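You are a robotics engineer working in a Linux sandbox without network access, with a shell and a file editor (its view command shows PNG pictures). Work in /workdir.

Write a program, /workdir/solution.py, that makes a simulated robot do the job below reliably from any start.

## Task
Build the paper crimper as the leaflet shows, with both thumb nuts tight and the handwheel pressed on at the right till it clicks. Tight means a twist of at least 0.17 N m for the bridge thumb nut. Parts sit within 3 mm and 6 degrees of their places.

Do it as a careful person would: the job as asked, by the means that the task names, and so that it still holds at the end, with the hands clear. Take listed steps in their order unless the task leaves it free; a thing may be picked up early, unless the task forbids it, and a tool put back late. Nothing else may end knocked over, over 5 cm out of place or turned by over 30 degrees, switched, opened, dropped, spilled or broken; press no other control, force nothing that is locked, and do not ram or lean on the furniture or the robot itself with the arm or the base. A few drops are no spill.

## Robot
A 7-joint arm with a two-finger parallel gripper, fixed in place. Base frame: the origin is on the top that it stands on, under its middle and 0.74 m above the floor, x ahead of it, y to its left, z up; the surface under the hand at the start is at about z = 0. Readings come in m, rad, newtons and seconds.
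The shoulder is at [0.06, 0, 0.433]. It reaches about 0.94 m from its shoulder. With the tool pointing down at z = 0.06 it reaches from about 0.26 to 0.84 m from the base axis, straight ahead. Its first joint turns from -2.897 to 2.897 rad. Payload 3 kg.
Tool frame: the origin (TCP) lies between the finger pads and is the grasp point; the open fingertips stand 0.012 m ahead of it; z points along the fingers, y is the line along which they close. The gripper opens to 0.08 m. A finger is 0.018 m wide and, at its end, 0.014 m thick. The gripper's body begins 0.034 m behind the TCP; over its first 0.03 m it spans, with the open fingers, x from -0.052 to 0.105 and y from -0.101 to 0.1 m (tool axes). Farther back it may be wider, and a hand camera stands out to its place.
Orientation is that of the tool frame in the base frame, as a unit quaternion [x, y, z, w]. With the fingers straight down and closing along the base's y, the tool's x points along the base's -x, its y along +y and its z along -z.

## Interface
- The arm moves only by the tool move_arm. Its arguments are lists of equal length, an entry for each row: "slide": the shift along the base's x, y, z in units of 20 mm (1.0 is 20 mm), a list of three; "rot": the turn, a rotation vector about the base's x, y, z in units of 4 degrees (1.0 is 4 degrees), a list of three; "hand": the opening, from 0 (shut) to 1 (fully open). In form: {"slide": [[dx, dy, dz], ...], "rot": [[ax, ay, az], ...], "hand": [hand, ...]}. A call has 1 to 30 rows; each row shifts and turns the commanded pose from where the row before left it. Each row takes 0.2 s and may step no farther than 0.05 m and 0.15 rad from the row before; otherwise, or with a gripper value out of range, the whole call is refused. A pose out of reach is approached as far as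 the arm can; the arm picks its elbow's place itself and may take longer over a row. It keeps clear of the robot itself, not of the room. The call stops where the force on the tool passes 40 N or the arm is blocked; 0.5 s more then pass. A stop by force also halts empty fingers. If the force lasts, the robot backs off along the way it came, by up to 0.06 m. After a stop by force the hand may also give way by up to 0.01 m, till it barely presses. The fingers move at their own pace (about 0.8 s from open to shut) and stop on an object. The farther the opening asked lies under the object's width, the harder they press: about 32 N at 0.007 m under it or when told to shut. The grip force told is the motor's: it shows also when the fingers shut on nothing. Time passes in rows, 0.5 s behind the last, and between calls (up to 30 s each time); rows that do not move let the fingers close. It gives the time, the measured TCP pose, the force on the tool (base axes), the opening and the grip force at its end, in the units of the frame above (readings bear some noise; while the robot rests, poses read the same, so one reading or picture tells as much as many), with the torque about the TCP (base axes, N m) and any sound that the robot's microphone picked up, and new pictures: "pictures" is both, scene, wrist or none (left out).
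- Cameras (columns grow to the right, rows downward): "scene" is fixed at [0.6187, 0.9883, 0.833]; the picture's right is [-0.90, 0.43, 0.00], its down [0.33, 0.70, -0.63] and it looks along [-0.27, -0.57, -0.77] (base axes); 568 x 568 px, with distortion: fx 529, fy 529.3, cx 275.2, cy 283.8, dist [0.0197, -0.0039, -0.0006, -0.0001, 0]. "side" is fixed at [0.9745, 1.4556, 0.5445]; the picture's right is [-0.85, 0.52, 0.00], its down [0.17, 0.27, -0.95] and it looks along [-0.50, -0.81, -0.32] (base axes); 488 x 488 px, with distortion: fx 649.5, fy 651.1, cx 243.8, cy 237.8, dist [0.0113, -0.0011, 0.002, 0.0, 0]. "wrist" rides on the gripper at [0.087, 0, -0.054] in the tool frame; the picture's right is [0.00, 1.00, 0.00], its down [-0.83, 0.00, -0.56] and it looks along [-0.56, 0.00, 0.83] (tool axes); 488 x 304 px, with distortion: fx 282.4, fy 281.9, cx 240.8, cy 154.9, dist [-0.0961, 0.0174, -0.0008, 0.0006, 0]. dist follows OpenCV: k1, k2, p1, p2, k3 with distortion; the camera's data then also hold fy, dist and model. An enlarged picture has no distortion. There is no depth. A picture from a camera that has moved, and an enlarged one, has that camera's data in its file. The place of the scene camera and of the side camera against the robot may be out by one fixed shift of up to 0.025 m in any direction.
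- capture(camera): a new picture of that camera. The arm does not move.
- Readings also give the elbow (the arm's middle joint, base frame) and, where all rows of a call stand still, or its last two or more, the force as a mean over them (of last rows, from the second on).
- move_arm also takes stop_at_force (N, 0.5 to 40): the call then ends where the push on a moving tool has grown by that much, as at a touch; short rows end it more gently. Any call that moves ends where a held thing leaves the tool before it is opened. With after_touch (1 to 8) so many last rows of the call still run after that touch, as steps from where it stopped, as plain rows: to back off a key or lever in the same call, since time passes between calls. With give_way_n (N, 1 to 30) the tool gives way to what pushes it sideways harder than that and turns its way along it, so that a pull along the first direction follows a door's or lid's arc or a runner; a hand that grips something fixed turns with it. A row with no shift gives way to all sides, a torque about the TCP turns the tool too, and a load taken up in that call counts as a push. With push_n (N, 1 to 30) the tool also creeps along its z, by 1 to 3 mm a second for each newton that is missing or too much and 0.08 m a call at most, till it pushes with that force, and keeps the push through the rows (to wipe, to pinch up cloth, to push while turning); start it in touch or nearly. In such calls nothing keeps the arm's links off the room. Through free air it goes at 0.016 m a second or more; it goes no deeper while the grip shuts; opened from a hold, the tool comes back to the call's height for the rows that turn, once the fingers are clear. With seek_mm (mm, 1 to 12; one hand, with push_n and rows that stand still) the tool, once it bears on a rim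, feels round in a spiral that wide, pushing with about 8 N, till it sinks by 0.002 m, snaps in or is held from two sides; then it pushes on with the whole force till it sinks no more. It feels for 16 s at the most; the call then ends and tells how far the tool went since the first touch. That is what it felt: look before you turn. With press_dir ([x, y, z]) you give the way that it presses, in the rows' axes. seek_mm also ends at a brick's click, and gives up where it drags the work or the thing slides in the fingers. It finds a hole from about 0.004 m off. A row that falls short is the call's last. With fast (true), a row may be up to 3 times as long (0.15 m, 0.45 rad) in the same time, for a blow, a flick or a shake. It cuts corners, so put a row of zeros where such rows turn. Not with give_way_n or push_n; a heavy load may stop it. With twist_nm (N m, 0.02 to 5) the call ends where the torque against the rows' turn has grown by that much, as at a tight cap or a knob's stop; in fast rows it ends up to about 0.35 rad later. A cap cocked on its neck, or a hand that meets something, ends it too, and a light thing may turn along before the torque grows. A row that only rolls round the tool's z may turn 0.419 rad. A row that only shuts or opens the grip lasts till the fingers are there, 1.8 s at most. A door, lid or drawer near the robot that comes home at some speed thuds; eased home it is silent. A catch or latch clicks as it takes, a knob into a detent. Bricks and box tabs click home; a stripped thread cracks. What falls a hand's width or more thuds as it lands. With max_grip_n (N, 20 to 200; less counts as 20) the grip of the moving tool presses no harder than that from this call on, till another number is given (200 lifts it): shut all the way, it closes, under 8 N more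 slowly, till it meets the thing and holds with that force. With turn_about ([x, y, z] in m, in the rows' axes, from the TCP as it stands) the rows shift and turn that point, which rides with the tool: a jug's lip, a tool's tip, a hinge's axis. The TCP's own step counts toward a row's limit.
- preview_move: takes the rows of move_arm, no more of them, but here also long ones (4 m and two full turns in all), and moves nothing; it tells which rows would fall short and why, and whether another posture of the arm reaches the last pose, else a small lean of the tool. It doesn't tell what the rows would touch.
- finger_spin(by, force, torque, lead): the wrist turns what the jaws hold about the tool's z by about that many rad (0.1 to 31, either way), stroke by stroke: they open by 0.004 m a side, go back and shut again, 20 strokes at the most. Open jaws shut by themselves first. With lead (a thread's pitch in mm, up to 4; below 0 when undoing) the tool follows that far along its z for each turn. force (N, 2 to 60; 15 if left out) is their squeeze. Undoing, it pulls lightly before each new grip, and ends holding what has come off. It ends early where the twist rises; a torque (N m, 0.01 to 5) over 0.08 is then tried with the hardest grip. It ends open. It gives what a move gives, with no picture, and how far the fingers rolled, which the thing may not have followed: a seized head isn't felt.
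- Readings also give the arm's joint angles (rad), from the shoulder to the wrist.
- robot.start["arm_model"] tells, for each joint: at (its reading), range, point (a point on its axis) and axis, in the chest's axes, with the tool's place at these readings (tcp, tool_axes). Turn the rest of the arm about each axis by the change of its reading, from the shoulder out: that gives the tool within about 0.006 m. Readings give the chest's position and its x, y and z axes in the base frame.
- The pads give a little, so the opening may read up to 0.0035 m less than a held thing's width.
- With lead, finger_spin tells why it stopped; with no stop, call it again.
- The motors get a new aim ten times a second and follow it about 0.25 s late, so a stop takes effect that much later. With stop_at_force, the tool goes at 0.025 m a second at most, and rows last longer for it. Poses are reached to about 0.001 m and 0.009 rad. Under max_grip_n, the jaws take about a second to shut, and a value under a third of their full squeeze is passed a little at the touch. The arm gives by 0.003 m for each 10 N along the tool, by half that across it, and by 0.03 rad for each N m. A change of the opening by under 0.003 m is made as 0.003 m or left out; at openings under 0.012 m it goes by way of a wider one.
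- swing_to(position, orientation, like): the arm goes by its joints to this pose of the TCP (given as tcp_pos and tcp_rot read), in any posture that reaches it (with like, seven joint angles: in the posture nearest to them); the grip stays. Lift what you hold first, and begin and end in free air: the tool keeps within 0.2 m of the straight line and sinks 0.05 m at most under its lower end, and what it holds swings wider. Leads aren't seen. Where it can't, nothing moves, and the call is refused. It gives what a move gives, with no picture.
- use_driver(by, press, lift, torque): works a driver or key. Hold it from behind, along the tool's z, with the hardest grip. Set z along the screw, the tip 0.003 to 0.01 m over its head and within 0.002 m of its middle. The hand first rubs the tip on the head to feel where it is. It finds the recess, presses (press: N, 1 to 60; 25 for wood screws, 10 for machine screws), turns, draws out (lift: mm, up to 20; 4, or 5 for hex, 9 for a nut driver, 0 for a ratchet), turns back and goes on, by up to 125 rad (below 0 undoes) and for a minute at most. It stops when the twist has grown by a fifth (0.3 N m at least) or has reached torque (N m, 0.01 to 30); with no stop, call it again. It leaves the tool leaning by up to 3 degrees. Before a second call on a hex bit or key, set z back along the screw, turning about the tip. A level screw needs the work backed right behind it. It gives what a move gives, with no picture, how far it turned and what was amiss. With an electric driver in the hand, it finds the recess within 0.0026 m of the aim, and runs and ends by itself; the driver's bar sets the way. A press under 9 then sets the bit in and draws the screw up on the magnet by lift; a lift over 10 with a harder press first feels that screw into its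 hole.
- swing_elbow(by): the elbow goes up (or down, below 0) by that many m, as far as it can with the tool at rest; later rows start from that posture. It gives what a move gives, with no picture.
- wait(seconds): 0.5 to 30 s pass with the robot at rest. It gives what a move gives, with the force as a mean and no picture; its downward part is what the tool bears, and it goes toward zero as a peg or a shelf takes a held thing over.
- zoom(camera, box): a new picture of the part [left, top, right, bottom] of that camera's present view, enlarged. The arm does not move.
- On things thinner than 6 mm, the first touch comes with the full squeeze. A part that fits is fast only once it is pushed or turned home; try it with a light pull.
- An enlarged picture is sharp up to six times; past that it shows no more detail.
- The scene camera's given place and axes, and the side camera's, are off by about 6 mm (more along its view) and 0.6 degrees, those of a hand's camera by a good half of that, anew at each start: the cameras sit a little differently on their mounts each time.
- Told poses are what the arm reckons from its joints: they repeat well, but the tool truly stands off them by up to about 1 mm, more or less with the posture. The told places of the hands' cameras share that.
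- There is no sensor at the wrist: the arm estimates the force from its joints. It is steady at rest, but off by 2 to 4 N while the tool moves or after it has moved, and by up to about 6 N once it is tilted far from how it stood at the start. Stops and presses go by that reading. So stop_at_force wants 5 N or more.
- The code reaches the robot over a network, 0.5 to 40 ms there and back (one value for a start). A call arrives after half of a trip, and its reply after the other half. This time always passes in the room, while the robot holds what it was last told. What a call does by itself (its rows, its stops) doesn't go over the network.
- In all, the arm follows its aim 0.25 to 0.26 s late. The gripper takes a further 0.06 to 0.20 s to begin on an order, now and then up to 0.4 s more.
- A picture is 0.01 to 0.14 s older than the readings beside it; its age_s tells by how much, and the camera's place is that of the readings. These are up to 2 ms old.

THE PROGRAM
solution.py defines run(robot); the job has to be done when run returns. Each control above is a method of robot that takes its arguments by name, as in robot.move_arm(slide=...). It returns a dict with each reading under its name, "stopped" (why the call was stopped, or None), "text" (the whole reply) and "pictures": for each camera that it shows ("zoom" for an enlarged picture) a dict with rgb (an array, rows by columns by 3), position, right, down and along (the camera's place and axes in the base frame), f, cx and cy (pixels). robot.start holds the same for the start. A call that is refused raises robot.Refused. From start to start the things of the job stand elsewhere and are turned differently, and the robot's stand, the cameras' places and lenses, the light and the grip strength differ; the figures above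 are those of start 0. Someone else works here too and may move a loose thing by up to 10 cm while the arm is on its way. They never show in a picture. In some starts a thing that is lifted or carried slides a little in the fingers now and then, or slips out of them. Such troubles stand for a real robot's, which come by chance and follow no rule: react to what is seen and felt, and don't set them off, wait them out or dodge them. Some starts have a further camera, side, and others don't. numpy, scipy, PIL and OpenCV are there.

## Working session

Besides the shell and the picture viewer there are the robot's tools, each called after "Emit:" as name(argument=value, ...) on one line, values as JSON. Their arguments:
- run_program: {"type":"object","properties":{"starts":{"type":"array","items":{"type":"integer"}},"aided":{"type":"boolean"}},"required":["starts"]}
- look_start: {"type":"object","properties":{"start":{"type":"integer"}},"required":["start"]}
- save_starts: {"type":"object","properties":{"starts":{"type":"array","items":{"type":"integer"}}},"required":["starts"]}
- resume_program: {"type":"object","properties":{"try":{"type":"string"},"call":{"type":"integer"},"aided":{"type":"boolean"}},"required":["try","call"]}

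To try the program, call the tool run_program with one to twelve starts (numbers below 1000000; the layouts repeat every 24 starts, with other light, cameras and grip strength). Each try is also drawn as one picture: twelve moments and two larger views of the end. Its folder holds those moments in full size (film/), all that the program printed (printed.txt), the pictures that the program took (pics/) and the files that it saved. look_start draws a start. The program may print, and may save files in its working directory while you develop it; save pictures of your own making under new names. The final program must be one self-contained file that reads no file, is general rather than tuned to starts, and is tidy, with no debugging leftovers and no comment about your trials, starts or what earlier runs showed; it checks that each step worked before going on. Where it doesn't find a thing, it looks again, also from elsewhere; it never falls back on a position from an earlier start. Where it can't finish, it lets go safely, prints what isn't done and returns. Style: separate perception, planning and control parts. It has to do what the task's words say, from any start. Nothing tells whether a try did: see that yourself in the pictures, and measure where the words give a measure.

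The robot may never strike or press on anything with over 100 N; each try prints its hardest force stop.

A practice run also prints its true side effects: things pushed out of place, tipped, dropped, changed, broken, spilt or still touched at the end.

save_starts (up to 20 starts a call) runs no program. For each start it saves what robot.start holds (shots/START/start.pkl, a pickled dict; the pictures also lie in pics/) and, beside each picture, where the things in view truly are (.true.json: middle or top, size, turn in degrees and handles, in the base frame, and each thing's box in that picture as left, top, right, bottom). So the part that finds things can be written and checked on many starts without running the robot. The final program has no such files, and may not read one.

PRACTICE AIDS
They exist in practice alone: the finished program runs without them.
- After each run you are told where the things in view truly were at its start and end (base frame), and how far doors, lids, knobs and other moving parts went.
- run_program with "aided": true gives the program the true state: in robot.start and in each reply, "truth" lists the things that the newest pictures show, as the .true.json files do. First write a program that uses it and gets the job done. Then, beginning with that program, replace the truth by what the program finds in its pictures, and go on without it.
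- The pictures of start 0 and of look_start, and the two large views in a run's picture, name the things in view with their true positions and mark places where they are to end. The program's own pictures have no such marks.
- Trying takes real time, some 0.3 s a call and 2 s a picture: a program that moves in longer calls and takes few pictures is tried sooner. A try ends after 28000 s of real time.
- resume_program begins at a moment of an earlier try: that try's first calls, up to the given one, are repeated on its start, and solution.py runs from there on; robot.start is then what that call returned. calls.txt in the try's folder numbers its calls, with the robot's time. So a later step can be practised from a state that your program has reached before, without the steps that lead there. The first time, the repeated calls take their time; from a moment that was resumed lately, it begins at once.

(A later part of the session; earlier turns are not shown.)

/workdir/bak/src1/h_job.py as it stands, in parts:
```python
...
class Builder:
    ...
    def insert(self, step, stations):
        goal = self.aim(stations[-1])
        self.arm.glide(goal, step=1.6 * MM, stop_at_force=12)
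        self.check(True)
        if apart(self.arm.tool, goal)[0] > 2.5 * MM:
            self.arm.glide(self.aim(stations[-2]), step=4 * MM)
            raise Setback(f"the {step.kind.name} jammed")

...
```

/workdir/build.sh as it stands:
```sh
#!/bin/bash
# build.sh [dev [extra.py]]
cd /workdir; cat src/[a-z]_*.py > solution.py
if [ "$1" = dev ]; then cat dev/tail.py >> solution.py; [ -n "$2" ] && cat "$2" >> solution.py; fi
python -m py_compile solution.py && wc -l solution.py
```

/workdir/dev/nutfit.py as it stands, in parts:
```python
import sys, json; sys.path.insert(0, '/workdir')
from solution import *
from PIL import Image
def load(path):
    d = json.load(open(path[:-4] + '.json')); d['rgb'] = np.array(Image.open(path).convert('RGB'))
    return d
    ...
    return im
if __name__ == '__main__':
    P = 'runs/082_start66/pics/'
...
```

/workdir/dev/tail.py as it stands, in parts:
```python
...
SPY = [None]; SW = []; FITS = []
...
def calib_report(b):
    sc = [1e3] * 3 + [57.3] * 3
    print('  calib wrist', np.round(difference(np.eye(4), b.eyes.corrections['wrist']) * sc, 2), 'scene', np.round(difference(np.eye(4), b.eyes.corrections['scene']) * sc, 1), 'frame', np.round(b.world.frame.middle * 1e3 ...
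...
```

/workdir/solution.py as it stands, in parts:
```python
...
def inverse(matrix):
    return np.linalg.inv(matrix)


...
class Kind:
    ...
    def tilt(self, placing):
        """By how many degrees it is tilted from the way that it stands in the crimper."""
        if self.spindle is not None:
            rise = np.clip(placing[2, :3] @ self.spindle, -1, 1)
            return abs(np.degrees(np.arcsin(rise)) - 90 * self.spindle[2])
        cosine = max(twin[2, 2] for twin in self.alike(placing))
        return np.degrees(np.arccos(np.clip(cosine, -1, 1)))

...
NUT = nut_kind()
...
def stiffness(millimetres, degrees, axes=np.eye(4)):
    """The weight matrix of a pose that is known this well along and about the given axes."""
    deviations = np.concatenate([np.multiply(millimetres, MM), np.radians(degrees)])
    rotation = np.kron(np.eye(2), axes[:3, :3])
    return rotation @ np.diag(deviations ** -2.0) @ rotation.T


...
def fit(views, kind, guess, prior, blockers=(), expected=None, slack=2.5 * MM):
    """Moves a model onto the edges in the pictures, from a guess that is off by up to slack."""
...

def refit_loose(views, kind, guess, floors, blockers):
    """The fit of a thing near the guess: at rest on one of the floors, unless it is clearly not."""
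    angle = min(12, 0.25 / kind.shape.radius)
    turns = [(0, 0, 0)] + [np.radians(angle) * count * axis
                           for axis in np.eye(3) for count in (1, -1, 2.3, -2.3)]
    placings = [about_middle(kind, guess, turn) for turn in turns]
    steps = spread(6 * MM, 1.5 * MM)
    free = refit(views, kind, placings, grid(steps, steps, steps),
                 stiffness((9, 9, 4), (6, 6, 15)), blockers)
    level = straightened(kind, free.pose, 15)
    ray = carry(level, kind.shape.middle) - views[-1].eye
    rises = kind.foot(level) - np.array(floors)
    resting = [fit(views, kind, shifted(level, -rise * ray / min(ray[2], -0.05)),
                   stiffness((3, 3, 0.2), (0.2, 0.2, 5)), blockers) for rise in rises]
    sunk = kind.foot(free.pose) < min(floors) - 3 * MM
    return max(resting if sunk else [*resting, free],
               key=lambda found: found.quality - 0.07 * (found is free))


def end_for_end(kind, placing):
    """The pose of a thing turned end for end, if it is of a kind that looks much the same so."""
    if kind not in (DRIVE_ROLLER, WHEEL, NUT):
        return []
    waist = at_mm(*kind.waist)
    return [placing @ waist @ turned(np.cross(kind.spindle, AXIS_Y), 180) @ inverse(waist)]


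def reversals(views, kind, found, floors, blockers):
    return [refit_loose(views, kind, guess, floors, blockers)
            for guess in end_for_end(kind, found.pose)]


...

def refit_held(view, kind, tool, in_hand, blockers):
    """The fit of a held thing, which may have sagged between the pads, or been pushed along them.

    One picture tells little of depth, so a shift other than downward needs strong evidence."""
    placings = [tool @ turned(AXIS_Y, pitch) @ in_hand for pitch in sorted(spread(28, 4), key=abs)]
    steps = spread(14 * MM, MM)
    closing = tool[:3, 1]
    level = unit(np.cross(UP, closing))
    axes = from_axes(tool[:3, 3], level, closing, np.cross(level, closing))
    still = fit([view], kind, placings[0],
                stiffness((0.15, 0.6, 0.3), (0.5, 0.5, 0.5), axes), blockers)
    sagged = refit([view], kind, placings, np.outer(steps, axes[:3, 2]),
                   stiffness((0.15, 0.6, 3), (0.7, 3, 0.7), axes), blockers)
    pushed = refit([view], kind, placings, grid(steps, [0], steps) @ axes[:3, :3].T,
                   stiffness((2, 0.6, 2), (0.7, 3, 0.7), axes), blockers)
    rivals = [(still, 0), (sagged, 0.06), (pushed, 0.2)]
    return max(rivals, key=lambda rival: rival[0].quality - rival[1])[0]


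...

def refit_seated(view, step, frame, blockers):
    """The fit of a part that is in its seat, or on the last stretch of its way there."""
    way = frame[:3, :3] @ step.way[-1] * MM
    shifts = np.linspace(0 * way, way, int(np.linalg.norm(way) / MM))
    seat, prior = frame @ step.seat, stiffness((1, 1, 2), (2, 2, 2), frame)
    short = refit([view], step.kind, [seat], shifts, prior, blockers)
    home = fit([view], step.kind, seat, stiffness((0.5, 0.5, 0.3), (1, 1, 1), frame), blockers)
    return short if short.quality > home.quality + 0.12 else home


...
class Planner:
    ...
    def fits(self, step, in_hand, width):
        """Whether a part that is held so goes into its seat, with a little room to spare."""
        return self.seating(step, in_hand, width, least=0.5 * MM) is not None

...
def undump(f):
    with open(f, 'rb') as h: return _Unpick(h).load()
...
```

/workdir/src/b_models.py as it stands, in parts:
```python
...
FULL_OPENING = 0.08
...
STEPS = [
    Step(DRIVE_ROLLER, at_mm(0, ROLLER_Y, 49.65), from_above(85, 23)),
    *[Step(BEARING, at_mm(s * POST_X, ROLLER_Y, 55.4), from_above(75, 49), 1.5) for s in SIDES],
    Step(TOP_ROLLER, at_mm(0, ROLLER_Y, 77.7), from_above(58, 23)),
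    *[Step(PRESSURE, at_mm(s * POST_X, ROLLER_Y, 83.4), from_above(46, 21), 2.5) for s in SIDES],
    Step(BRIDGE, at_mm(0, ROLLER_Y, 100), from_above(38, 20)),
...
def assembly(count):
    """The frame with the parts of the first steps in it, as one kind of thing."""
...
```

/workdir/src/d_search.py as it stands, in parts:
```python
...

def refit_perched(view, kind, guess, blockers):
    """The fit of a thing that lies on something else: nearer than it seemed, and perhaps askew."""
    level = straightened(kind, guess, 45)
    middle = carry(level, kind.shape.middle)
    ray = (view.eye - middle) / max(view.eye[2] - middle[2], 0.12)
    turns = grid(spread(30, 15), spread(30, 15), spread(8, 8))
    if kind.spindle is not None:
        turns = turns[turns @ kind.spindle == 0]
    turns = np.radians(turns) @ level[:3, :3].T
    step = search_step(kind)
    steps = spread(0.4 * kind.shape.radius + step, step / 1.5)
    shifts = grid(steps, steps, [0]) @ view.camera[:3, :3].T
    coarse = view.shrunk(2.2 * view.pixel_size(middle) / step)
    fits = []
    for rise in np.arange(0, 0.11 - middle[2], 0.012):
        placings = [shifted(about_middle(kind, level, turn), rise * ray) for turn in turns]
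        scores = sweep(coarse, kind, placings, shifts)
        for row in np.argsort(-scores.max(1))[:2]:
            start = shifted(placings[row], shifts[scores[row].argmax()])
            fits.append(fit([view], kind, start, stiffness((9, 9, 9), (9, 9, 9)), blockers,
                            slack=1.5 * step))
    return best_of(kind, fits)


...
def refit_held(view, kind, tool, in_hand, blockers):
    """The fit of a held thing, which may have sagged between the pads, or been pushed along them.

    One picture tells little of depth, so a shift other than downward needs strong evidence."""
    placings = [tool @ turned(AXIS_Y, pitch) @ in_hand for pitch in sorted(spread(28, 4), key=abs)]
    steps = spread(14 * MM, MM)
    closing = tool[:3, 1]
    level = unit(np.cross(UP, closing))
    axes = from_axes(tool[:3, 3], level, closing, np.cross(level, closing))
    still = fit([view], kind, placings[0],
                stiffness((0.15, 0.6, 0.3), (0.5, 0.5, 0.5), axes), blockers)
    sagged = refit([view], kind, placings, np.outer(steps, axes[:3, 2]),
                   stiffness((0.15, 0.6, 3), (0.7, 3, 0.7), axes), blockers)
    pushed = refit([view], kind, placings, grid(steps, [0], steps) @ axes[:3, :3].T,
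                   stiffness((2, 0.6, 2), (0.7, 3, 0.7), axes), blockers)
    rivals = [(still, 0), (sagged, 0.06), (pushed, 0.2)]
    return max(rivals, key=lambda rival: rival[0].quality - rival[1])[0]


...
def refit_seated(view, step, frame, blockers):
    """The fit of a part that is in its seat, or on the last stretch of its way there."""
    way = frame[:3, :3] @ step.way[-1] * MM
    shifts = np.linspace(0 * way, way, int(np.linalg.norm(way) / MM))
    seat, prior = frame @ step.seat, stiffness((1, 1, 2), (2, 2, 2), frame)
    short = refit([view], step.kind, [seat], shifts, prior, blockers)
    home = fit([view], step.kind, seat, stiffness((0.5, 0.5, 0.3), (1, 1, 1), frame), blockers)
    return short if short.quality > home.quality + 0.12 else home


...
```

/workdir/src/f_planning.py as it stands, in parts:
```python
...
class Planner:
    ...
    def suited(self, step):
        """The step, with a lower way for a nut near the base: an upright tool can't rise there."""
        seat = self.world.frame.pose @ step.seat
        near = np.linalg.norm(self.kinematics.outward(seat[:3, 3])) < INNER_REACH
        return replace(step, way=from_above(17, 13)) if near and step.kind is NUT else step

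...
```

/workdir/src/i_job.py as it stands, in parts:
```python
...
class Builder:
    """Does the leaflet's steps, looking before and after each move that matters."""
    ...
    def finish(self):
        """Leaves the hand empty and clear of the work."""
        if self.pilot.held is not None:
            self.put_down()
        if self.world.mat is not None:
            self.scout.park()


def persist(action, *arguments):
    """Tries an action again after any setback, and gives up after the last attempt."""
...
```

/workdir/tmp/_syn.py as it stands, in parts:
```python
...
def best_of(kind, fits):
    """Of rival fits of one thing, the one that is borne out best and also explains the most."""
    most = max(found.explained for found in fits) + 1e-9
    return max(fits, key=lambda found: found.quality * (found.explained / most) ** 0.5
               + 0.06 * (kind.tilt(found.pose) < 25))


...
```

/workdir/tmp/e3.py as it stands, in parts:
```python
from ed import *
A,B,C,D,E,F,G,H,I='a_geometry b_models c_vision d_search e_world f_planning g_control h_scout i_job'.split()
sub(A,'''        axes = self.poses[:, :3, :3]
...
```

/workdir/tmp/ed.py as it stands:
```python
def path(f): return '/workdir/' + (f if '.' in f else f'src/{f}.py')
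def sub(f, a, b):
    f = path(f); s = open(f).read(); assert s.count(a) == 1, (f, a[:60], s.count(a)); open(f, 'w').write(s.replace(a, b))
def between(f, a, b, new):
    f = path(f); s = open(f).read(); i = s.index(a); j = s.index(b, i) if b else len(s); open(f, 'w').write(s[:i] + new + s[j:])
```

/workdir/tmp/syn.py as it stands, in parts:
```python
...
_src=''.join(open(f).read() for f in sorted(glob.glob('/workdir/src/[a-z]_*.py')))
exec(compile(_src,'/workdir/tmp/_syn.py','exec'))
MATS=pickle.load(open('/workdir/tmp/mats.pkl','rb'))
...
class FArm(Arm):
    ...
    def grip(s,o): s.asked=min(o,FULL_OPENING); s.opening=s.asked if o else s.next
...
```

```bash
cd /workdir; cp solution.py tmp/devsol.py; cp bak/solution_final2.py solution.py; cat > dev/nutrev.py <<'E'
import sys, glob; sys.path.insert(0, '/workdir/tmp')
import devsol; from devsol import *
import devsol as S
sys.modules['__main__'].__dict__.update({k: v for k, v in vars(S).items() if not k.startswith('__')})
for m in ('solution', 'program'): sys.modules[m] = S
def score(fits):
    most = max(f.explained for f in fits) + 1e-9
    return [round(float(f.quality * (f.explained / most) ** .5), 2) for f in fits]
part = int(sys.argv[1])
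for path in sorted(glob.glob('runs/*/fits.pkl'))[-45:][part::2]:
    try: F = undump(path)
    except Exception as e: print(path, 'skip', repr(e)[:60]); continue
    out = {'refit_held': [], 'refit_seated': [], 'refit_loose': []}
    for name, views, kind, p, blockers, a in F:
        if kind is not NUT or name not in out: continue
        try:
            if name == 'refit_loose':
                if len(views) < 2: continue
                f = refit_loose(*a); r = reversals(views, kind, f, a[3], a[4])[0]
            elif name == 'refit_held':
                f = refit_held(*a); r = refit_held(a[0], kind, a[2], inverse(a[2]) @ end_for_end(kind, f.pose)[0], a[4])
            else:
                f = refit_seated(*a); r = fit(views, kind, end_for_end(kind, f.pose)[0], stiffness((1, 1, 2), (2, 2, 2)), blockers)
        except Exception as e: print('err', repr(e)[:80]); continue
        s = score([f, r]); out[name].append(f"{s[0]}/{s[1]}" + ('' if NUT.tilt(f.pose) < 25 else f'(t{NUT.tilt(f.pose):.0f})') + ('!!' if s[1] > s[0] - 0.03 else ''))
    print(path[5:-9], ' | '.join(k[6:] + ' ' + ' '.join(v) for k, v in out.items()), flush=True)
E
(python dev/nutrev.py 0 > tmp/r0.txt 2>&1 &  python dev/nutrev.py 1 > tmp/r1.txt 2>&1; wait); cat tmp/r0.txt tmp/r1.txt | cut -c1-420
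```

```text
020_start6 held  | seated  | loose 
023_start6 held  | seated  | loose 
024_start2 held  | seated  | loose 
027_start2 held  | seated  | loose 
032_start26 held  | seated  | loose 
032_start31 held  | seated  | loose 
035_start9 held  | seated  | loose 
037_start9 held  | seated  | loose 
039_start9 held  | seated  | loose 
041_start12 held  | seated  | loose 
044_start21 held  | seated  | loose 
046_start9 held  | seated  | loose 
048_start21 held  | seated  | loose 
050_start12 held  | seated  | loose 
052_start14 held  | seated  | loose 
054_start18 held  | seated  | loose 
058_start2 held  | seated  | loose 
err AttributeError("'NoneType' object has no attribute 'n'")
err AttributeError("'NoneType' object has no attribute 'n'")
err AttributeError("'NoneType' object has no attribute 'n'")
err AttributeError("'NoneType' object has no attribute 'n'")
err AttributeError("'NoneType' object has no attribute 'n'")
err AttributeError("'NoneType' object has no attribute 'n'")
err AttributeError("'NoneType' object has no attribute 'n'")
err AttributeError("'NoneType' object has no attribute 'n'")
err AttributeError("'NoneType' object has no attribute 'n'")
err AttributeError("'NoneType' object has no attribute 'n'")
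err AttributeError("'NoneType' object has no attribute 'n'")
err AttributeError("'NoneType' object has no attribute 'n'")
err AttributeError("'NoneType' object has no attribute 'n'")
err AttributeError("'NoneType' object has no attribute 'n'")
err AttributeError("'NoneType' object has no attribute 'n'")
err AttributeError("'NoneType' object has no attribute 'n'")
err AttributeError("'NoneType' object has no attribute 'n'")
err AttributeError("'NoneType' object has no attribute 'n'")
err AttributeError("'NoneType' object has no attribute 'n'")
err AttributeError("'NoneType' object has no attribute 'n'")
err AttributeError("'NoneType' object has no attribute 'n'")
err AttributeError("'NoneType' object has no attribute 'n'")
err AttributeError("'NoneType' object has no attribute 'n'")
err AttributeError("'NoneType' object has no attribute 'n'")
err AttributeError("'NoneType' object has no attribute 'n'")
err AttributeError("'NoneType' object has no attribute 'n'")
err AttributeError("'NoneType' object has no attribute 'n'")
err AttributeError("'NoneType' object has no attribute 'n'")
err AttributeError("'NoneType' object has no attribute 'n'")
err AttributeError("'NoneType' object has no attribute 'n'")
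err AttributeError("'NoneType' object has no attribute 'n'")
err AttributeError("'NoneType' object has no attribute 'n'")
err AttributeError("'NoneType' object has no attribute 'n'")
err AttributeError("'NoneType' object has no attribute 'n'")
err AttributeError("'NoneType' object has no attribute 'n'")
err AttributeError("'NoneType' object has no attribute 'n'")
err AttributeError("'NoneType' object has no attribute 'n'")
err AttributeError("'NoneType' object has no attribute 'n'")
err AttributeError("'NoneType' object has no attribute 'n'")
err AttributeError("'NoneType' object has no attribute 'n'")
err AttributeError("'NoneType' object has no attribute 'n'")
err AttributeError("'NoneType' object has no attribute 'n'")
err AttributeError("'NoneType' object has no attribute 'n'")
060_start9 held  | seated  | loose 
err AttributeError("'NoneType' object has no attribute 'n'")
err AttributeError("'NoneType' object has no attribute 'n'")
err AttributeError("'NoneType' object has no attribute 'n'")
err AttributeError("'NoneType' object has no attribute 'n'")
err AttributeError("'NoneType' object has no attribute 'n'")
err AttributeError("'NoneType' object has no attribute 'n'")
err AttributeError("'NoneType' object has no attribute 'n'")
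err AttributeError("'NoneType' object has no attribute 'n'")
err AttributeError("'NoneType' object has no attribute 'n'")
err AttributeError("'NoneType' object has no attribute 'n'")
err AttributeError("'NoneType' object has no attribute 'n'")
err AttributeError("'NoneType' object has no attribute 'n'")
err AttributeError("'NoneType' object has no attribute 'n'")
err AttributeError("'NoneType' object has no attribute 'n'")
err AttributeError("'NoneType' object has no attribute 'n'")
err AttributeError("'NoneType' object has no attribute 'n'")
err AttributeError("'NoneType' object has no attribute 'n'")
err AttributeError("'NoneType' object has no attribute 'n'")
err AttributeError("'NoneType' object has no attribute 'n'")
err AttributeError("'NoneType' object has no attribute 'n'")
err AttributeError("'NoneType' object has no attribute 'n'")
err AttributeError("'NoneType' object has no attribute 'n'")
err AttributeError("'NoneType' object has no attribute 'n'")
err AttributeError("'NoneType' object has no attribute 'n'")
err AttributeError("'NoneType' object has no attribute 'n'")
err AttributeError("'NoneType' object has no attribute 'n'")
err AttributeError("'NoneType' object has no attribute 'n'")
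err AttributeError("'NoneType' object has no attribute 'n'")
err AttributeError("'NoneType' object has no attribute 'n'")
err AttributeError("'NoneType' object has no attribute 'n'")
err AttributeError("'NoneType' object has no attribute 'n'")
062_start9 held  | seated  | loose 
err AttributeError("'NoneType' object has no attribute 'n'")
err AttributeError("'NoneType' object has no attribute 'n'")
err AttributeError("'NoneType' object has no attribute 'n'")
err AttributeError("'NoneType' object has no attribute 'n'")
err AttributeError("'NoneType' object has no attribute 'n'")
err AttributeError("'NoneType' object has no attribute 'n'")
err AttributeError("'NoneType' object has no attribute 'n'")
err AttributeError("'NoneType' object has no attribute 'n'")
071_start37 held  | seated  | loose 
err AttributeError("'NoneType' object has no attribute 'n'")
err AttributeError("'NoneType' object has no attribute 'n'")
err AttributeError("'NoneType' object has no attribute 'n'")
err AttributeError("'NoneType' object has no attribute 'n'")
err AttributeError("'NoneType' object has no attribute 'n'")
err AttributeError("'NoneType' object has no attribute 'n'")
err AttributeError("'NoneType' object has no attribute 'n'")
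err AttributeError("'NoneType' object has no attribute 'n'")
err AttributeError("'NoneType' object has no attribute 'n'")
err AttributeError("'NoneType' object has no attribute 'n'")
072_start46 held  | seated  | loose 
err AttributeError("'NoneType' object has no attribute 'n'")
err AttributeError("'NoneType' object has no attribute 'n'")
err AttributeError("'NoneType' object has no attribute 'n'")
err AttributeError("'NoneType' object has no attribute 'n'")
err AttributeError("'NoneType' object has no attribute 'n'")
err AttributeError("'NoneType' object has no attribute 'n'")
err AttributeError("'NoneType' object has no attribute 'n'")
err AttributeError("'NoneType' object has no attribute 'n'")
err AttributeError("'NoneType' object has no attribute 'n'")
err AttributeError("'NoneType' object has no attribute 'n'")
err AttributeError("'NoneType' object has no attribute 'n'")
080_start46 held  | seated  | loose 
err AttributeError("'NoneType' object has no attribute 'n'")
err AttributeError("'NoneType' object has no attribute 'n'")
err AttributeError("'NoneType' object has no attribute 'n'")
err AttributeError("'NoneType' object has no attribute 'n'")
err AttributeError("'NoneType' object has no attribute 'n'")
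err AttributeError("'NoneType' object has no attribute 'n'")
err AttributeError("'NoneType' object has no attribute 'n'")
err AttributeError("'NoneType' object has no attribute 'n'")
err AttributeError("'NoneType' object has no attribute 'n'")
err AttributeError("'NoneType' object has no attribute 'n'")
err AttributeError("'NoneType' object has no attribute 'n'")
err AttributeError("'NoneType' object has no attribute 'n'")
err AttributeError("'NoneType' object has no attribute 'n'")
err AttributeError("'NoneType' object has no attribute 'n'")
080_start9 held  | seated  | loose 
022_start6 held  | seated  | loose 
024_start1 held  | seated  | loose 
026_start2 held  | seated  | loose 
030_start9 held  | seated  | loose 
032_start28 held  | seated  | loose 
034_start3 held  | seated  | loose 
036_start9 held  | seated  | loose 
038_start9 held  | seated  | loose 
040_start9 held  | seated  | loose 
041_start21 held  | seated  | loose 
045_start9 held  | seated  | loose 
047_start21 held  | seated  | loose 
049_start9 held  | seated  | loose 
051_start17 held  | seated  | loose 
053_start19 held  | seated  | loose 
056_start57 held  | seated  | loose 
err AttributeError("'NoneType' object has no attribute 'n'")
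err AttributeError("'NoneType' object has no attribute 'n'")
err AttributeError("'NoneType' object has no attribute 'n'")
err AttributeError("'NoneType' object has no attribute 'n'")
err AttributeError("'NoneType' object has no attribute 'n'")
err AttributeError("'NoneType' object has no attribute 'n'")
err AttributeError("'NoneType' object has no attribute 'n'")
err AttributeError("'NoneType' object has no attribute 'n'")
err AttributeError("'NoneType' object has no attribute 'n'")
err AttributeError("'NoneType' object has no attribute 'n'")
err AttributeError("'NoneType' object has no attribute 'n'")
err AttributeError("'NoneType' object has no attribute 'n'")
err AttributeError("'NoneType' object has no attribute 'n'")
err AttributeError("'NoneType' object has no attribute 'n'")
059_start9 held  | seated  | loose 
err AttributeError("'NoneType' object has no attribute 'n'")
err AttributeError("'NoneType' object has no attribute 'n'")
err AttributeError("'NoneType' object has no attribute 'n'")
err AttributeError("'NoneType' object has no attribute 'n'")
err AttributeError("'NoneType' object has no attribute 'n'")
err AttributeError("'NoneType' object has no attribute 'n'")
err AttributeError("'NoneType' object has no attribute 'n'")
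err AttributeError("'NoneType' object has no attribute 'n'")
err AttributeError("'NoneType' object has no attribute 'n'")
err AttributeError("'NoneType' object has no attribute 'n'")
err AttributeError("'NoneType' object has no attribute 'n'")
err AttributeError("'NoneType' object has no attribute 'n'")
err AttributeError("'NoneType' object has no attribute 'n'")
err AttributeError("'NoneType' object has no attribute 'n'")
err AttributeError("'NoneType' object has no attribute 'n'")
err AttributeError("'NoneType' object has no attribute 'n'")
err AttributeError("'NoneType' object has no attribute 'n'")
err AttributeError("'NoneType' object has no attribute 'n'")
err AttributeError("'NoneType' object has no attribute 'n'")
err AttributeError("'NoneType' object has no attribute 'n'")
err AttributeError("'NoneType' object has no attribute 'n'")
err AttributeError("'NoneType' object has no attribute 'n'")
err AttributeError("'NoneType' object has no attribute 'n'")
err AttributeError("'NoneType' object has no attribute 'n'")
err AttributeError("'NoneType' object has no attribute 'n'")
err AttributeError("'NoneType' object has no attribute 'n'")
err AttributeError("'NoneType' object has no attribute 'n'")
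err AttributeError("'NoneType' object has no attribute 'n'")
err AttributeError("'NoneType' object has no attribute 'n'")
err AttributeError("'NoneType' object has no attribute 'n'")
err AttributeError("'NoneType' object has no attribute 'n'")
err AttributeError("'NoneType' object has no attribute 'n'")
err AttributeError("'NoneType' object has no attribute 'n'")
err AttributeError("'NoneType' object has no attribute 'n'")
err AttributeError("'NoneType' object has no attribute 'n'")
err AttributeError("'NoneType' object has no attribute 'n'")
err AttributeError("'NoneType' object has no attribute 'n'")
err AttributeError("'NoneType' object has no attribute 'n'")
err AttributeError("'NoneType' object has no attribute 'n'")
err AttributeError("'NoneType' object has no attribute 'n'")
err AttributeError("'NoneType' object has no attribute 'n'")
err AttributeError("'NoneType' object has no attribute 'n'")
err AttributeError("'NoneType' object has no attribute 'n'")
061_start9 held  | seated  | loose 
070_start37 held  | seated  | loose 
err AttributeError("'NoneType' object has no attribute 'n'")
err AttributeError("'NoneType' object has no attribute 'n'")
err AttributeError("'NoneType' object has no attribute 'n'")
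err AttributeError("'NoneType' object has no attribute 'n'")
err AttributeError("'NoneType' object has no attribute 'n'")
err AttributeError("'NoneType' object has no attribute 'n'")
err AttributeError("'NoneType' object has no attribute 'n'")
err AttributeError("'NoneType' object has no attribute 'n'")
err AttributeError("'NoneType' object has no attribute 'n'")
err AttributeError("'NoneType' object has no attribute 'n'")
072_start37 held  | seated  | loose 
err AttributeError("'NoneType' object has no attribute 'n'")
err AttributeError("'NoneType' object has no attribute 'n'")
err AttributeError("'NoneType' object has no attribute 'n'")
err AttributeError("'NoneType' object has no attribute 'n'")
err AttributeError("'NoneType' object has no attribute 'n'")
err AttributeError("'NoneType' object has no attribute 'n'")
err AttributeError("'NoneType' object has no attribute 'n'")
err AttributeError("'NoneType' object has no attribute 'n'")
err AttributeError("'NoneType' object has no attribute 'n'")
err AttributeError("'NoneType' object has no attribute 'n'")
err AttributeError("'NoneType' object has no attribute 'n'")
err AttributeError("'NoneType' object has no attribute 'n'")
err AttributeError("'NoneType' object has no attribute 'n'")
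err AttributeError("'NoneType' object has no attribute 'n'")
080_start11 held  | seated  | loose 
err AttributeError("'NoneType' object has no attribute 'n'")
err AttributeError("'NoneType' object has no attribute 'n'")
err AttributeError("'NoneType' object has no attribute 'n'")
err AttributeError("'NoneType' object has no attribute 'n'")
err AttributeError("'NoneType' object has no attribute 'n'")
err AttributeError("'NoneType' object has no attribute 'n'")
err AttributeError("'NoneType' object has no attribute 'n'")
err AttributeError("'NoneType' object has no attribute 'n'")
err AttributeError("'NoneType' object has no attribute 'n'")
err AttributeError("'NoneType' object has no attribute 'n'")
err AttributeError("'NoneType' object has no attribute 'n'")
080_start51 held  | seated  | loose 
```

```bash
cd /workdir; cat > dev/mkdev.sh <<'E'
#!/bin/bash
cd /workdir; cat src/[a-z]_*.py > tmp/devsol.py; sed -n '1,/^SPY = /p' dev/tail.py >> tmp/devsol.py; echo "class Spy: pass" >> tmp/devsol.py
E
chmod +x dev/mkdev.sh; dev/mkdev.sh; sed -i "s/except Exception as e: print('err', repr(e)\[:80\]); continue/except Exception as e: out[name].append('E'); continue/; s/    print(path\[5:-9\]/    if any(out.values()): print(path[5:-9]/" dev/nutrev.py
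(python dev/nutrev.py 0 > tmp/r0.txt 2>&1 &  python dev/nutrev.py 1 > tmp/r1.txt 2>&1; wait); cat tmp/r0.txt tmp/r1.txt | cut -c1-520 | head -40
```

```text
060_start9 held 0.96/0.57 0.96/0.62 0.96/0.58 0.97/0.7 0.96/0.66 0.97/0.59 0.98/0.58 0.99/0.67 0.96/0.57 0.96/0.66 0.97/0.58 0.95/0.73 0.95/0.57 0.98/0.6 0.97/0.6 0.97/0.56 0.98/0.52 0.97/0.61 0.97/0.53(t47) 0.96/0.6 0.9/0.55 0.98/0.54 0.97/0.56 0.97/0.59 0.96/0.59 0.96/0.53 0.97/0.6 | seated 0.92/0.59 0.88/0.55 | loose 0.89/0.48 0.9/0.5 0.97/0.48 0.92/0.58 0.92/0.62 0.95/0.53 0.87/0.46 0.94/0.71 0.9/0.69 0.93/0.58 0.91/0.52 0.89/0.53 0.92/0.7 0.95/0.67
062_start9 held 0.98/0.55 0.97/0.57 0.96/0.54 0.97/0.68 0.95/0.61 0.98/0.55 0.94/0.62 0.97/0.64 0.94/0.62 0.97/0.6 0.96/0.65 0.98/0.56 0.98/0.57 0.97/0.63 0.95/0.6 0.96/0.6 0.96/0.6 0.97/0.59 0.96/0.55 | seated  | loose 0.91/0.5 0.95/0.53 0.91/0.64 0.86/0.61 0.9/0.61 0.92/0.58 0.9/0.6 0.94/0.63 0.9/0.51 0.83/0.52 0.62/0.3 0.93/0.52
071_start37 held 0.96/0.7 0.94/0.68 0.96/0.58 0.96/0.61 | seated 0.94/0.58 0.92/0.61 | loose 0.91/0.48 0.88/0.53
072_start46 held 0.98/0.63 0.98/0.59 0.97/0.53 0.98/0.54 | seated 0.93/0.51 0.92/0.67 0.92/0.51 0.88/0.53 | loose 0.91/0.49 0.79/0.53
080_start46 held 0.97/0.65 0.98/0.58 0.97/0.59 0.97/0.55 | seated 0.93/0.56 0.93/0.63 0.9/0.51 0.83/0.57 | loose 0.9/0.6 0.9/0.56 0.93/0.54
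080_start9 held 0.97/0.57 0.98/0.61 0.97/0.59 0.96/0.72 0.96/0.64 0.94/0.64 0.96/0.68 | seated 0.91/0.59 0.94/0.56 0.88/0.62 0.87/0.62 | loose 0.95/0.47 0.93/0.64 0.93/0.49
059_start9 held 0.96/0.6 0.97/0.56 0.96/0.7 0.97/0.67 0.96/0.69 0.96/0.64 0.95/0.64 | seated 0.91/0.57 0.88/0.57 0.88/0.61 0.91/0.6 | loose 0.95/0.51 0.92/0.53 0.91/0.62
061_start9 held 0.96/0.54 0.97/0.54 0.97/0.54 0.97/0.62 0.96/0.64 0.97/0.48 0.94/0.58 0.65/0.86!! 0.64/0.82!! 0.57/0.9!! 0.54/0.88!! 0.72/0.88!! 0.54/0.95!! 0.63/0.81!! 0.65/0.91!! 0.66/0.87!! 0.57/0.71!! 0.58/0.8!! 0.66/0.88!! 0.7/0.85!! | seated 0.94/0.64 0.91/0.63 | loose 0.88/0.49 0.73/0.42 0.91/0.45 0.84/0.62 0.93/0.65 0.9/0.51 0.42/0.85!! 0.43/0.85!! 0.56/0.85!! 0.48/0.75!! 0.51/0.79!! 0.59/0.79!! 0.45/0.82!! 0.63/0.86!! 0.61/0.82!! 0.47/0.85!! 0.48/0.85!! 0.47/0.83!! 0.39/0.8!! 0.54/0.82!! 0.48/0.85!!
072_start37 held 0.95/0.6 0.95/0.58 0.96/0.63 0.97/0.6 | seated 0.91/0.6 0.91/0.55 0.94/0.55 0.91/0.66 | loose 0.93/0.7 0.85/0.51
080_start11 held 0.94/0.62 0.93/0.59 0.94/0.67 0.94/0.66 0.94/0.61 0.95/0.56 | seated 0.92/0.6 0.91/0.59 0.92/0.56 0.87/0.5 | loose 0.95/0.58 0.9/0.64 0.85/0.64 0.84/0.68
080_start51 held 0.97/0.54 0.97/0.58 0.97/0.59 0.98/0.61 | seated 0.93/0.62 0.9/0.52 0.93/0.6 0.9/0.57 | loose 0.8/0.6 0.9/0.54 0.86/0.58
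```

```bash
cd /workdir; python - <<'E'
import sys; sys.path.insert(0,'tmp')
from ed import *
sub('d_search', 'def refit_perched(', '''def either_way_up(view, kind, found, blockers):
    """A fit, or that of a nut upside down in the same place: it would slide over the thread."""
    prior = stiffness((1, 1, 2), (2, 2, 2))
    return best_of(kind, [found] + [fit([view], kind, guess, prior, blockers)
                                    for guess in end_for_end(kind, found.pose) if kind is NUT])


def refit_perched(''')
sub('d_search', '''    return max(rivals, key=lambda rival: rival[0].quality - rival[1])[0]
''', '''    found, _ = max(rivals, key=lambda rival: rival[0].quality - rival[1])
    return either_way_up(view, kind, found, blockers)
''')
sub('d_search', '''    return short if short.quality > home.quality + 0.12 else home
''', '''    found = short if short.quality > home.quality + 0.12 else home
    return either_way_up(view, step.kind, found, blockers)
''')
E
cat > dev/x66.py <<'E'
def DEV(robot):
    first = pickle.load(open('/workdir/shots/66/start.pkl', 'rb'))
    pics = {n: robot.capture(camera=n)['pictures'][n] for n in ('scene', 'wrist')}
    robot.start = {**robot.wait(seconds=0.5), 'arm_model': first['arm_model'], 'pictures': pics}
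    b = Builder(robot); b.world.done = 8
    b.arm.grip(FULL_OPENING)
    global FRAME
    bare = FRAME; [assembly(n) for n in range(12)]
    FRAME = assembly(8)
    try: persist(b.scout.prepare)
    finally: FRAME = bare
    calib_report(b.scout)
    for step in STEPS[8:]:
        persist(b.do, b.planner.suited(step))
    b.finish()
    print('done', b.world.done)
E
./build.sh dev dev/x66.py; sed -n 490,500p runs/082_start66/calls.txt | tr '\n' ';'
```

```text
2971 solution.py
490 1121.6 s zoom;491 1125.1 s move_arm;492 1126.5 s swing_to;493 1128.1 s move_arm;494 1128.1 s zoom;495 1133.1 s move_arm;496 1134.4 s move_arm;497 1136.2 s move_arm;498 1140.9 s swing_to;499 1141.0 s capture;500 1141.0 s zoom;
```

Emit:
save_starts(starts=[66])

```text
shots/66: start.pkl, pics/000_scene.true.json, pics/000_wrist.true.json, pics/000_side.true.json
```

Emit:
resume_program(try="082_start66", call=499)

```text
start 66: the program ran to its end; ended at 1759 s after 187 calls; force stops 0; side effects: none; picture: runs/086_start66/film.png
truly, at the start (base frame, m): paper crimper frame middle [0.603, 0.122, 0.064], turned -45.0 degrees; silver drive roller middle [0.606, 0.342, 0.024], turned -57.0 degrees; gold top roller middle [0.287, 0.027, 0.024], turned -49.0 degrees; white bearing block middle [0.453, 0.082, 0.02], turned -108.0 degrees; black pressure block middle [0.456, 0.013, 0.014], turned 67.0 degrees; white bearing block middle [0.739, 0.21, 0.02], turned 163.0 degrees; black pressure block middle [0.821, 0.322, 0.014], turned -89.0 degrees; silver bridge middle [0.435, -0.094, 0.017], turned 45.0 degrees; black feed plate middle [0.484, 0.276, 0.019], turned 35.0 degrees; bridge thumb nut middle [0.264, 0.066, 0.012], turned -38.0 degrees; bridge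 thumb nut middle [0.708, 0.246, 0.012], turned 17.0 degrees; black handwheel middle [0.774, 0.24, 0.034], turned -134.0 degrees
truly, at the end (base frame, m): paper crimper frame middle [0.603, 0.122, 0.064], turned -45.0 degrees; silver drive roller middle [0.62, 0.13, 0.056], turned 45.0 degrees; gold top roller middle [0.615, 0.135, 0.084], turned 45.0 degrees; white bearing block middle [0.579, 0.171, 0.076], turned -45.0 degrees; black pressure block middle [0.579, 0.17, 0.098], turned 135.0 degrees; white bearing block middle [0.651, 0.098, 0.076], turned 134.0 degrees; black pressure block middle [0.651, 0.098, 0.098], turned 135.0 degrees; silver bridge middle [0.615, 0.134, 0.11], turned 135.0 degrees; black feed plate middle [0.58, 0.1, 0.063], turned 135.0 degrees; bridge thumb nut middle [0.566, 0.157, 0.119], turned -124.0 degrees; bridge thumb nut middle [0.665, 0.112, 0.119], turned 84.0 degrees; black handwheel middle [0.67, 0.08, 0.056], turned 45.0 degrees
done 11
MB 849 calls 187 sim 1758.7 cpu 219 wall 826
```

```bash
cd /workdir; cut -c1-190 runs/086_start66/dev.txt | grep -v "^     " | head -130
```

```text
#4 t1144 prepare 
  #19 [0] frame frame q0.42 (s0.65 c0.43 v0.99 e396) d-0.1 0.2 0.2 0.0 0.0 -0.0
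  #19 [1] frame frame q0.34 (s0.80 c0.22 v0.99 e393) d-0.0 0.0 0.0 -0.0 -0.0 -0.0
  #19 [2] frame frame q0.42 (s0.73 c0.36 v1.00 e467) d-0.0 0.1 0.4 -0.0 -0.0 -0.0
  #19 [3] frame frame q0.33 (s0.86 c0.18 v1.00 e406) d-0.0 0.0 0.0 -0.0 -0.0 -0.0
  #19 [4] frame frame q0.53 (s0.69 c0.53 v1.00 e625) d-0.0 0.1 -0.0 0.0 0.0 0.0
  #19 [5] frame frame q0.35 (s0.72 c0.28 v0.99 e349) d0.1 0.1 0.3 -0.0 0.1 -0.0
  #19 [6] frame frame q0.42 (s0.65 c0.43 v0.99 e396) d0.2 -0.4 0.4 0.0 -0.0 0.1
  #19 [7] frame frame q0.34 (s0.80 c0.22 v0.99 e394) d-0.2 -0.0 0.2 -0.0 0.0 -0.0
  #19 [8] frame frame q0.42 (s0.74 c0.36 v1.00 e467) d0.3 0.2 0.0 0.1 -0.1 -0.0
  #19 [9] frame frame q0.33 (s0.86 c0.18 v1.00 e407) d-0.1 -0.2 -0.2 -0.0 0.0 0.0
  #19 [10] frame frame q0.53 (s0.69 c0.53 v1.00 e626) d-0.4 -0.1 0.0 0.0 -0.0 0.1
  #19 [11] frame frame q0.35 (s0.72 c0.28 v0.99 e350) d-0.1 -0.3 0.5 -0.1 -0.0 -0.1
  #26 [12] frame frame q0.55 (s0.65 c0.58 v1.00 e567) d13.5 -0.4 9.7 -0.3 -0.4 0.8
  calib wrist [ 3.55 -2.48  0.39  0.16  0.29 -0.35] scene [11.7 16.4 10.1  0.1  0.2  0.3] frame [603.7 121.8  67.1] -45.0
#28 t1256 do ===== 8 thumb nut
  #31 [13] loose nut q0.92 (s0.88 c0.89 v1.00 e51) d-2.8 -0.7 3.9 1.3 -5.8 9.8 at [387.5 100.5  16. ] up[0.2 0.1 1. ]
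  #31 [14] loose nut q0.92 (s0.88 c0.89 v1.00 e46) d0.8 0.7 0.9 9.0 -10.1 0.9 at [387.4 100.5  16.5] up[0.2 0.1 1. ]
  #31 [15] loose nut q0.61 (s0.43 c0.90 v1.00 e36) d-0.8 -0.9 0.7 -19.9 17.0 -4.8 at [387.4 100.6  18.2] up[ 0.9 -0.   0.5]
  #31 [16] loose nut q0.94 (s0.91 c0.89 v1.00 e87) d-0.1 -0.1 0.7 0.3 0.1 -1.1 at [387.5 100.7  14.8] up[ 0.1 -0.1 -1. ]
  #31 [17] loose nut q0.91 (s0.87 c0.89 v1.00 e50) d-0.3 -0.2 3.1 4.1 -4.1 0.9 at [387.3 100.6  15.9] up[0.1 0.1 1. ]
  #31 ID0 thumb nut q0.94 up[ 0.1 -0.1 -1. ] hd-2 
  #36 [18] loose nut q0.80 (s0.69 c0.93 v1.00 e141) d0.2 0.2 -2.2 -3.2 3.3 -0.2 at [387.7 100.9  12.6] up[ 0. -0. -1.]
  #36 [19] loose nut q0.68 (s0.52 c0.93 v1.00 e83) d0.3 0.2 1.1 -0.0 0.1 -4.9 at [388.1 101.1  11.6] up[0. 0. 1.]
  #41 [20] loose nut q0.81 (s0.71 c0.91 v1.00 e149) d0.0 0.0 -0.1 0.0 -0.0 3.2 at [387.7 100.9  12.5] up[ 0. -0. -1.]
  #41 [21] loose nut q0.67 (s0.51 c0.91 v1.00 e83) d0.4 0.2 1.1 -0.0 0.1 3.3 at [388.1 101.   11.6] up[0. 0. 1.]
#41 t1302 take thumb nut p-20 r-0 w24 [ 0. 11.] c8.3
#47 t1314 put_down 
  #48 [22] held nut q0.85 (s0.78 c0.92 v0.94 e63) d0.3 -0.7 0.7 0.2 0.2 -0.1
  #52 [23] held nut q0.76 (s0.65 c0.87 v1.00 e59) d6.8 0.6 -2.3 0.1 0.7 -0.0
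  #58 [24] loose nut q0.84 (s0.84 c0.76 v1.00 e56) d-0.7 1.0 -0.0 126.5 -128.1 0.0 at [ 362.9 -185.7   18. ] up[ 1. -0. -0.]
  #58 [25] loose nut q0.36 (s0.40 c0.58 v1.00 e33) d0.0 -0.1 0.7 -1.3 0.6 -2.2 at [ 365.9 -189.8   12. ] up[0. 0. 1.]
  #58 [26] loose nut q0.34 (s0.38 c0.57 v1.00 e50) d0.4 2.5 3.6 48.5 -13.9 152.6 at [ 363.2 -183.6   17.3] up[ 0.5  0.  -0.8]
  #58 [27] loose nut q0.43 (s0.31 c0.75 v1.00 e34) d-0.1 -1.2 0.0 -0.0 -0.0 -1.6 at [ 361.4 -185.4   18. ] up[1. 0. 0.]
  #58 ID1 thumb nut q0.84 up[ 1. -0. -0.] hd72 
  #62 [28] loose nut q0.83 (s0.81 c0.77 v1.00 e115) d0.2 0.2 0.6 0.0 0.0 0.4 at [ 363.1 -185.5   18.6] up[1. 0. 0.]
  #62 [29] loose nut q0.57 (s0.51 c0.74 v1.00 e97) d-0.2 0.1 0.8 -1.3 -2.8 -0.0 at [ 361.4 -183.9   19.4] up[ 1. -0.  0.]
#62 t1343 take thumb nut p10 r0 w24 [-5.  3.] c4.6
#68 t1353 put_down 
  #69 [30] held nut q0.98 (s0.97 c1.00 v0.73 e60) d0.0 0.5 0.9 0.0 -0.6 -0.1
  #73 [31] held nut q0.94 (s0.90 c1.00 v0.77 e56) d0.1 -0.2 0.5 -0.0 -0.6 0.1
  #80 [32] loose nut q0.83 (s0.74 c0.92 v1.00 e62) d5.3 -5.9 0.0 0.0 -0.0 0.8 at [ 369.  -192.7   12. ] up[-0.  0.  1.]
  #80 [33] loose nut q0.84 (s0.75 c0.92 v1.00 e60) d0.0 -0.0 -0.2 -0.2 0.1 2.8 at [ 369.  -192.7   12. ] up[0. 0. 1.]
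  #80 [34] loose nut q0.59 (s0.38 c0.92 v1.00 e28) d-1.7 2.0 0.5 18.2 15.3 10.5 at [ 367.8 -192.    18. ] up[0.8 0.  0.5]
  #80 [35] loose nut q0.67 (s0.50 c0.93 v1.00 e51) d-0.1 0.1 0.6 -0.3 -0.7 1.0 at [ 368.6 -192.2   14.5] up[ 0.1  0.  -1. ]
  #80 [36] loose nut q0.61 (s0.40 c0.93 v1.00 e50) d0.2 -0.4 -2.0 0.0 -0.0 -9.5 at [ 369.2 -193.1   12. ] up[-0. -0. -1.]
  #80 ID2 thumb nut q0.83 up[-0.  0.  1.] hd-44 
  #85 [37] loose nut q0.86 (s0.79 c0.96 v1.00 e124) d-0.1 0.0 0.5 -0.0 -0.0 -6.3 at [ 368.9 -192.6   12.5] up[0. 0. 1.]
  #85 [38] loose nut q0.61 (s0.38 c0.95 v1.00 e100) d0.3 -0.6 -2.4 -0.0 0.1 73.0 at [ 369.2 -193.2   12. ] up[-0. -0. -1.]
#85 t1375 take thumb nut p-0 r0 w24 [0. 7.] c0.4
  #95 [39] frame frame q0.31 (s0.89 c0.15 v0.69 e218) d-0.8 0.3 -0.0 -0.1 -0.1 0.0
  #96 [40] held nut q0.89 (s0.81 c1.00 v0.99 e60) d-0.2 -0.5 -0.5 -0.1 0.6 -0.0
  #98 [41] held nut q0.97 (s0.96 c1.00 v0.94 e64) d-1.8 -0.2 1.5 -0.0 -0.5 0.0
  #99 [42] frame frame q0.26 (s0.95 c0.08 v0.57 e154) d0.1 -0.1 -0.1 0.0 -0.0 0.0
  #101 [43] held nut q0.98 (s0.97 c1.00 v0.90 e64) d-0.1 -0.1 -0.6 0.1 0.1 0.0
  #102 [44] frame frame q0.28 (s0.97 c0.08 v0.57 e149) d-0.2 0.1 0.0 0.0 -0.0 0.0
#103 t1411 enter 
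  #104 move_arm {'stop_at_force': 8} z0.1338 f[-0.4, 1.4, 0.6] w0.0239  row 5: the force on the tool changed by as 
  #105 move_arm {'push_n': 10, 'seek_mm': 4, 'press_dir': [0.003206078813820281, -0.0005660948548780571, -0.9999947002835844]} z0.1334 f[-0.6, 0.8, 0.9] w0.0236  row 3: it sank and bears aga
  #109 [45] seated nut q0.94 (s0.90 c0.98 v1.00 e69) d0.7 0.6 6.0 0.3 1.2 -0.2
#109 t1428 tighten 
  #116 finger_spin {'by': np.float64(15.208894876568984), 'force': 60, 'torque': 0.3, 'lead': 1.0} z0.1324 f[0.1, 0.6, 1.9] w0.0378  None fingers rolled: 15.202 strokes: 6
  #117 finger_spin {'by': np.float64(15.208894876568984), 'force': 60, 'torque': 0.3, 'lead': 1.0} z0.1306 f[0.0, 0.8, 0.4] w0.0378  None fingers rolled: 15.202 strokes: 7
  #119 finger_spin {'by': np.float64(15.208894876568984), 'force': 60, 'torque': 0.3, 'lead': 1.0} z0.129 f[-0.8, 2.1, -0.3] w0.0378  the twist at the wrist rose to the torque  fingers rolle
  #121 finger_spin {'by': 1.0, 'force': 60, 'torque': 0.3, 'lead': 1.0} z0.1289 f[1.0, 1.2, 0.7] w0.0378  None fingers rolled: 0.995 strokes: 2
  #122 finger_spin {'by': 1.0, 'force': 60, 'torque': 0.25, 'lead': 1.0} z0.1288 f[0.5, 1.1, 1.1] w0.0378  the twist at the wrist rose to the torque  fingers rolled: 0.035 strokes: 2
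  #125 [46] seated nut q0.90 (s0.84 c0.99 v1.00 e63) d0.9 0.6 0.3 -0.6 0.8 -0.0
#125 t1621 do ===== 9 feed plate
  #129 [47] loose plate q0.72 (s0.63 c0.85 v1.00 e259) d1.9 1.2 -3.9 4.6 -1.3 0.5 at [485.1 277.8  15.1] up[0.1 0.  1. ]
  #129 [48] loose plate q0.72 (s0.63 c0.85 v1.00 e259) d0.6 0.6 -4.2 -11.6 -11.2 -1.4 at [485.2 278.6  14.1] up[0.1 0.1 1. ]
  #129 [49] loose plate q0.53 (s0.51 c0.83 v1.00 e99) d4.8 -5.0 -5.4 -3.8 -2.8 1.4 at [488.7 276.3  12.5] up[ 0. -0. -1.]
  #129 ID3 feed plate q0.72 up[0.1 0.  1. ] hd36 
  #133 [50] loose plate q0.72 (s0.64 c0.91 v1.00 e443) d-1.4 -1.2 3.3 -4.3 1.8 -0.5 at [483.7 276.6  18.4] up[0. 0. 1.]
  #138 [51] loose plate q0.73 (s0.65 c0.91 v1.00 e428) d-0.0 0.1 0.1 -0.0 0.1 0.0 at [483.7 276.7  18.5] up[-0.  0.  1.]
#138 t1638 take feed plate p0 r-0 w56 [-10.   7.] c0.8
  #148 [52] frame frame q0.81 (s0.71 c0.93 v0.46 e297) d0.7 -0.3 -0.3 -0.0 0.2 0.2
  #149 [53] held plate q0.83 (s0.81 c0.83 v0.91 e213) d0.1 0.6 0.1 0.0 -0.2 0.0
  #151 [54] held plate q0.70 (s0.76 c0.70 v0.91 e198) d-0.1 -0.1 -0.1 -0.0 0.3 -0.0
  #152 [55] frame frame q0.62 (s0.75 c0.59 v0.27 e192) d0.4 -0.1 -0.1 -0.1 0.2 -0.1
#153 t1674 enter 
  #154 move_arm {'stop_at_force': 14} z0.0898 f[0.9, -0.1, -0.2] w0.0555  row 11: the force on the tool changed by a 
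  #155 move_arm {'push_n': 10, 'seek_mm': 4, 'press_dir': [-0.004370375865366332, -0.0024282622644606062, -0.9999875016004809]} z0.0778 f[0.5, -0.1, 0.7] w0.0555  row 3: it sank and bears ag
  #158 [56] seated plate q0.52 (s0.85 c0.41 v1.00 e296) d-0.9 0.9 0.2 -0.9 -0.2 0.0
#158 t1689 do ===== 10 handwheel
  #160 [57] loose handwheel q0.73 (s0.60 c1.00 v1.00 e120) d-0.3 0.1 -0.3 -0.2 -0.3 6.0 at [491.8 -39.4  18. ] up[ 1. -0.  0.]
  #160 [58] loose handwheel q0.49 (s0.33 c0.94 v1.00 e56) d-5.5 -3.3 -0.3 -17.0 13.6 -2.2 at [489.2 -37.4  31.7] up[0.5 0.  0.9]
  #160 [59] loose handwheel q0.66 (s0.48 c1.00 v1.00 e118) d-1.9 -1.3 5.2 -0.2 -3.1 -8.0 at [492.  -39.2  25. ] up[-1.  0.  0.]
  #160 [60] loose handwheel q0.65 (s0.47 c1.00 v1.00 e117) d0.2 0.1 -0.9 -0.2 -0.4 -0.7 at [492.  -39.2  25.1] up[-1.  0. -0.]
  #160 ID4 handwheel q0.73 up[ 1. -0.  0.] hd71 
  #164 [61] loose handwheel q0.75 (s0.61 c0.99 v1.00 e236) d0.1 0.1 -0.2 0.0 -0.0 0.3 at [491.8 -39.3  17.8] up[ 1. -0.  0.]
  #164 [62] loose handwheel q0.68 (s0.49 c0.99 v1.00 e231) d0.0 0.0 -0.3 -0.3 -0.3 -0.9 at [491.9 -39.2  25.5] up[-1.  0. -0.]
#164 t1700 take handwheel p40 r-0 w50 [0. 4.] c2.0
  #174 [63] frame frame q0.63 (s0.67 c0.68 v0.89 e411) d-2.0 1.2 0.7 0.0 -0.1 -0.4
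  #175 [64] held handwheel q0.73 (s0.65 c1.00 v0.64 e80) d0.4 -0.2 0.3 0.1 -2.9 -0.1
  #177 [65] held handwheel q0.68 (s0.61 c0.99 v0.69 e80) d4.8 0.1 4.1 0.1 2.0 0.1
  #178 [66] frame frame q0.73 (s0.59 c0.97 v0.36 e113) d2.0 -0.9 -0.1 0.2 0.1 -0.2
  #180 [67] held handwheel q0.64 (s0.55 c0.99 v0.69 e72) d0.3 -0.0 0.3 -0.1 -0.3 -0.1
  #181 [68] frame frame q0.78 (s0.67 c0.94 v0.40 e147) d0.8 -0.2 -0.1 -0.1 -0.0 0.1
#182 t1747 enter 
  #183 move_arm {'stop_at_force': 14} z0.0665 f[0.6, -1.3, 1.5] w0.0487  None heard: snap
#186 t1755 finish 
done 11
MB 849 calls 187 sim 1758.7 cpu 219 wall 826
```

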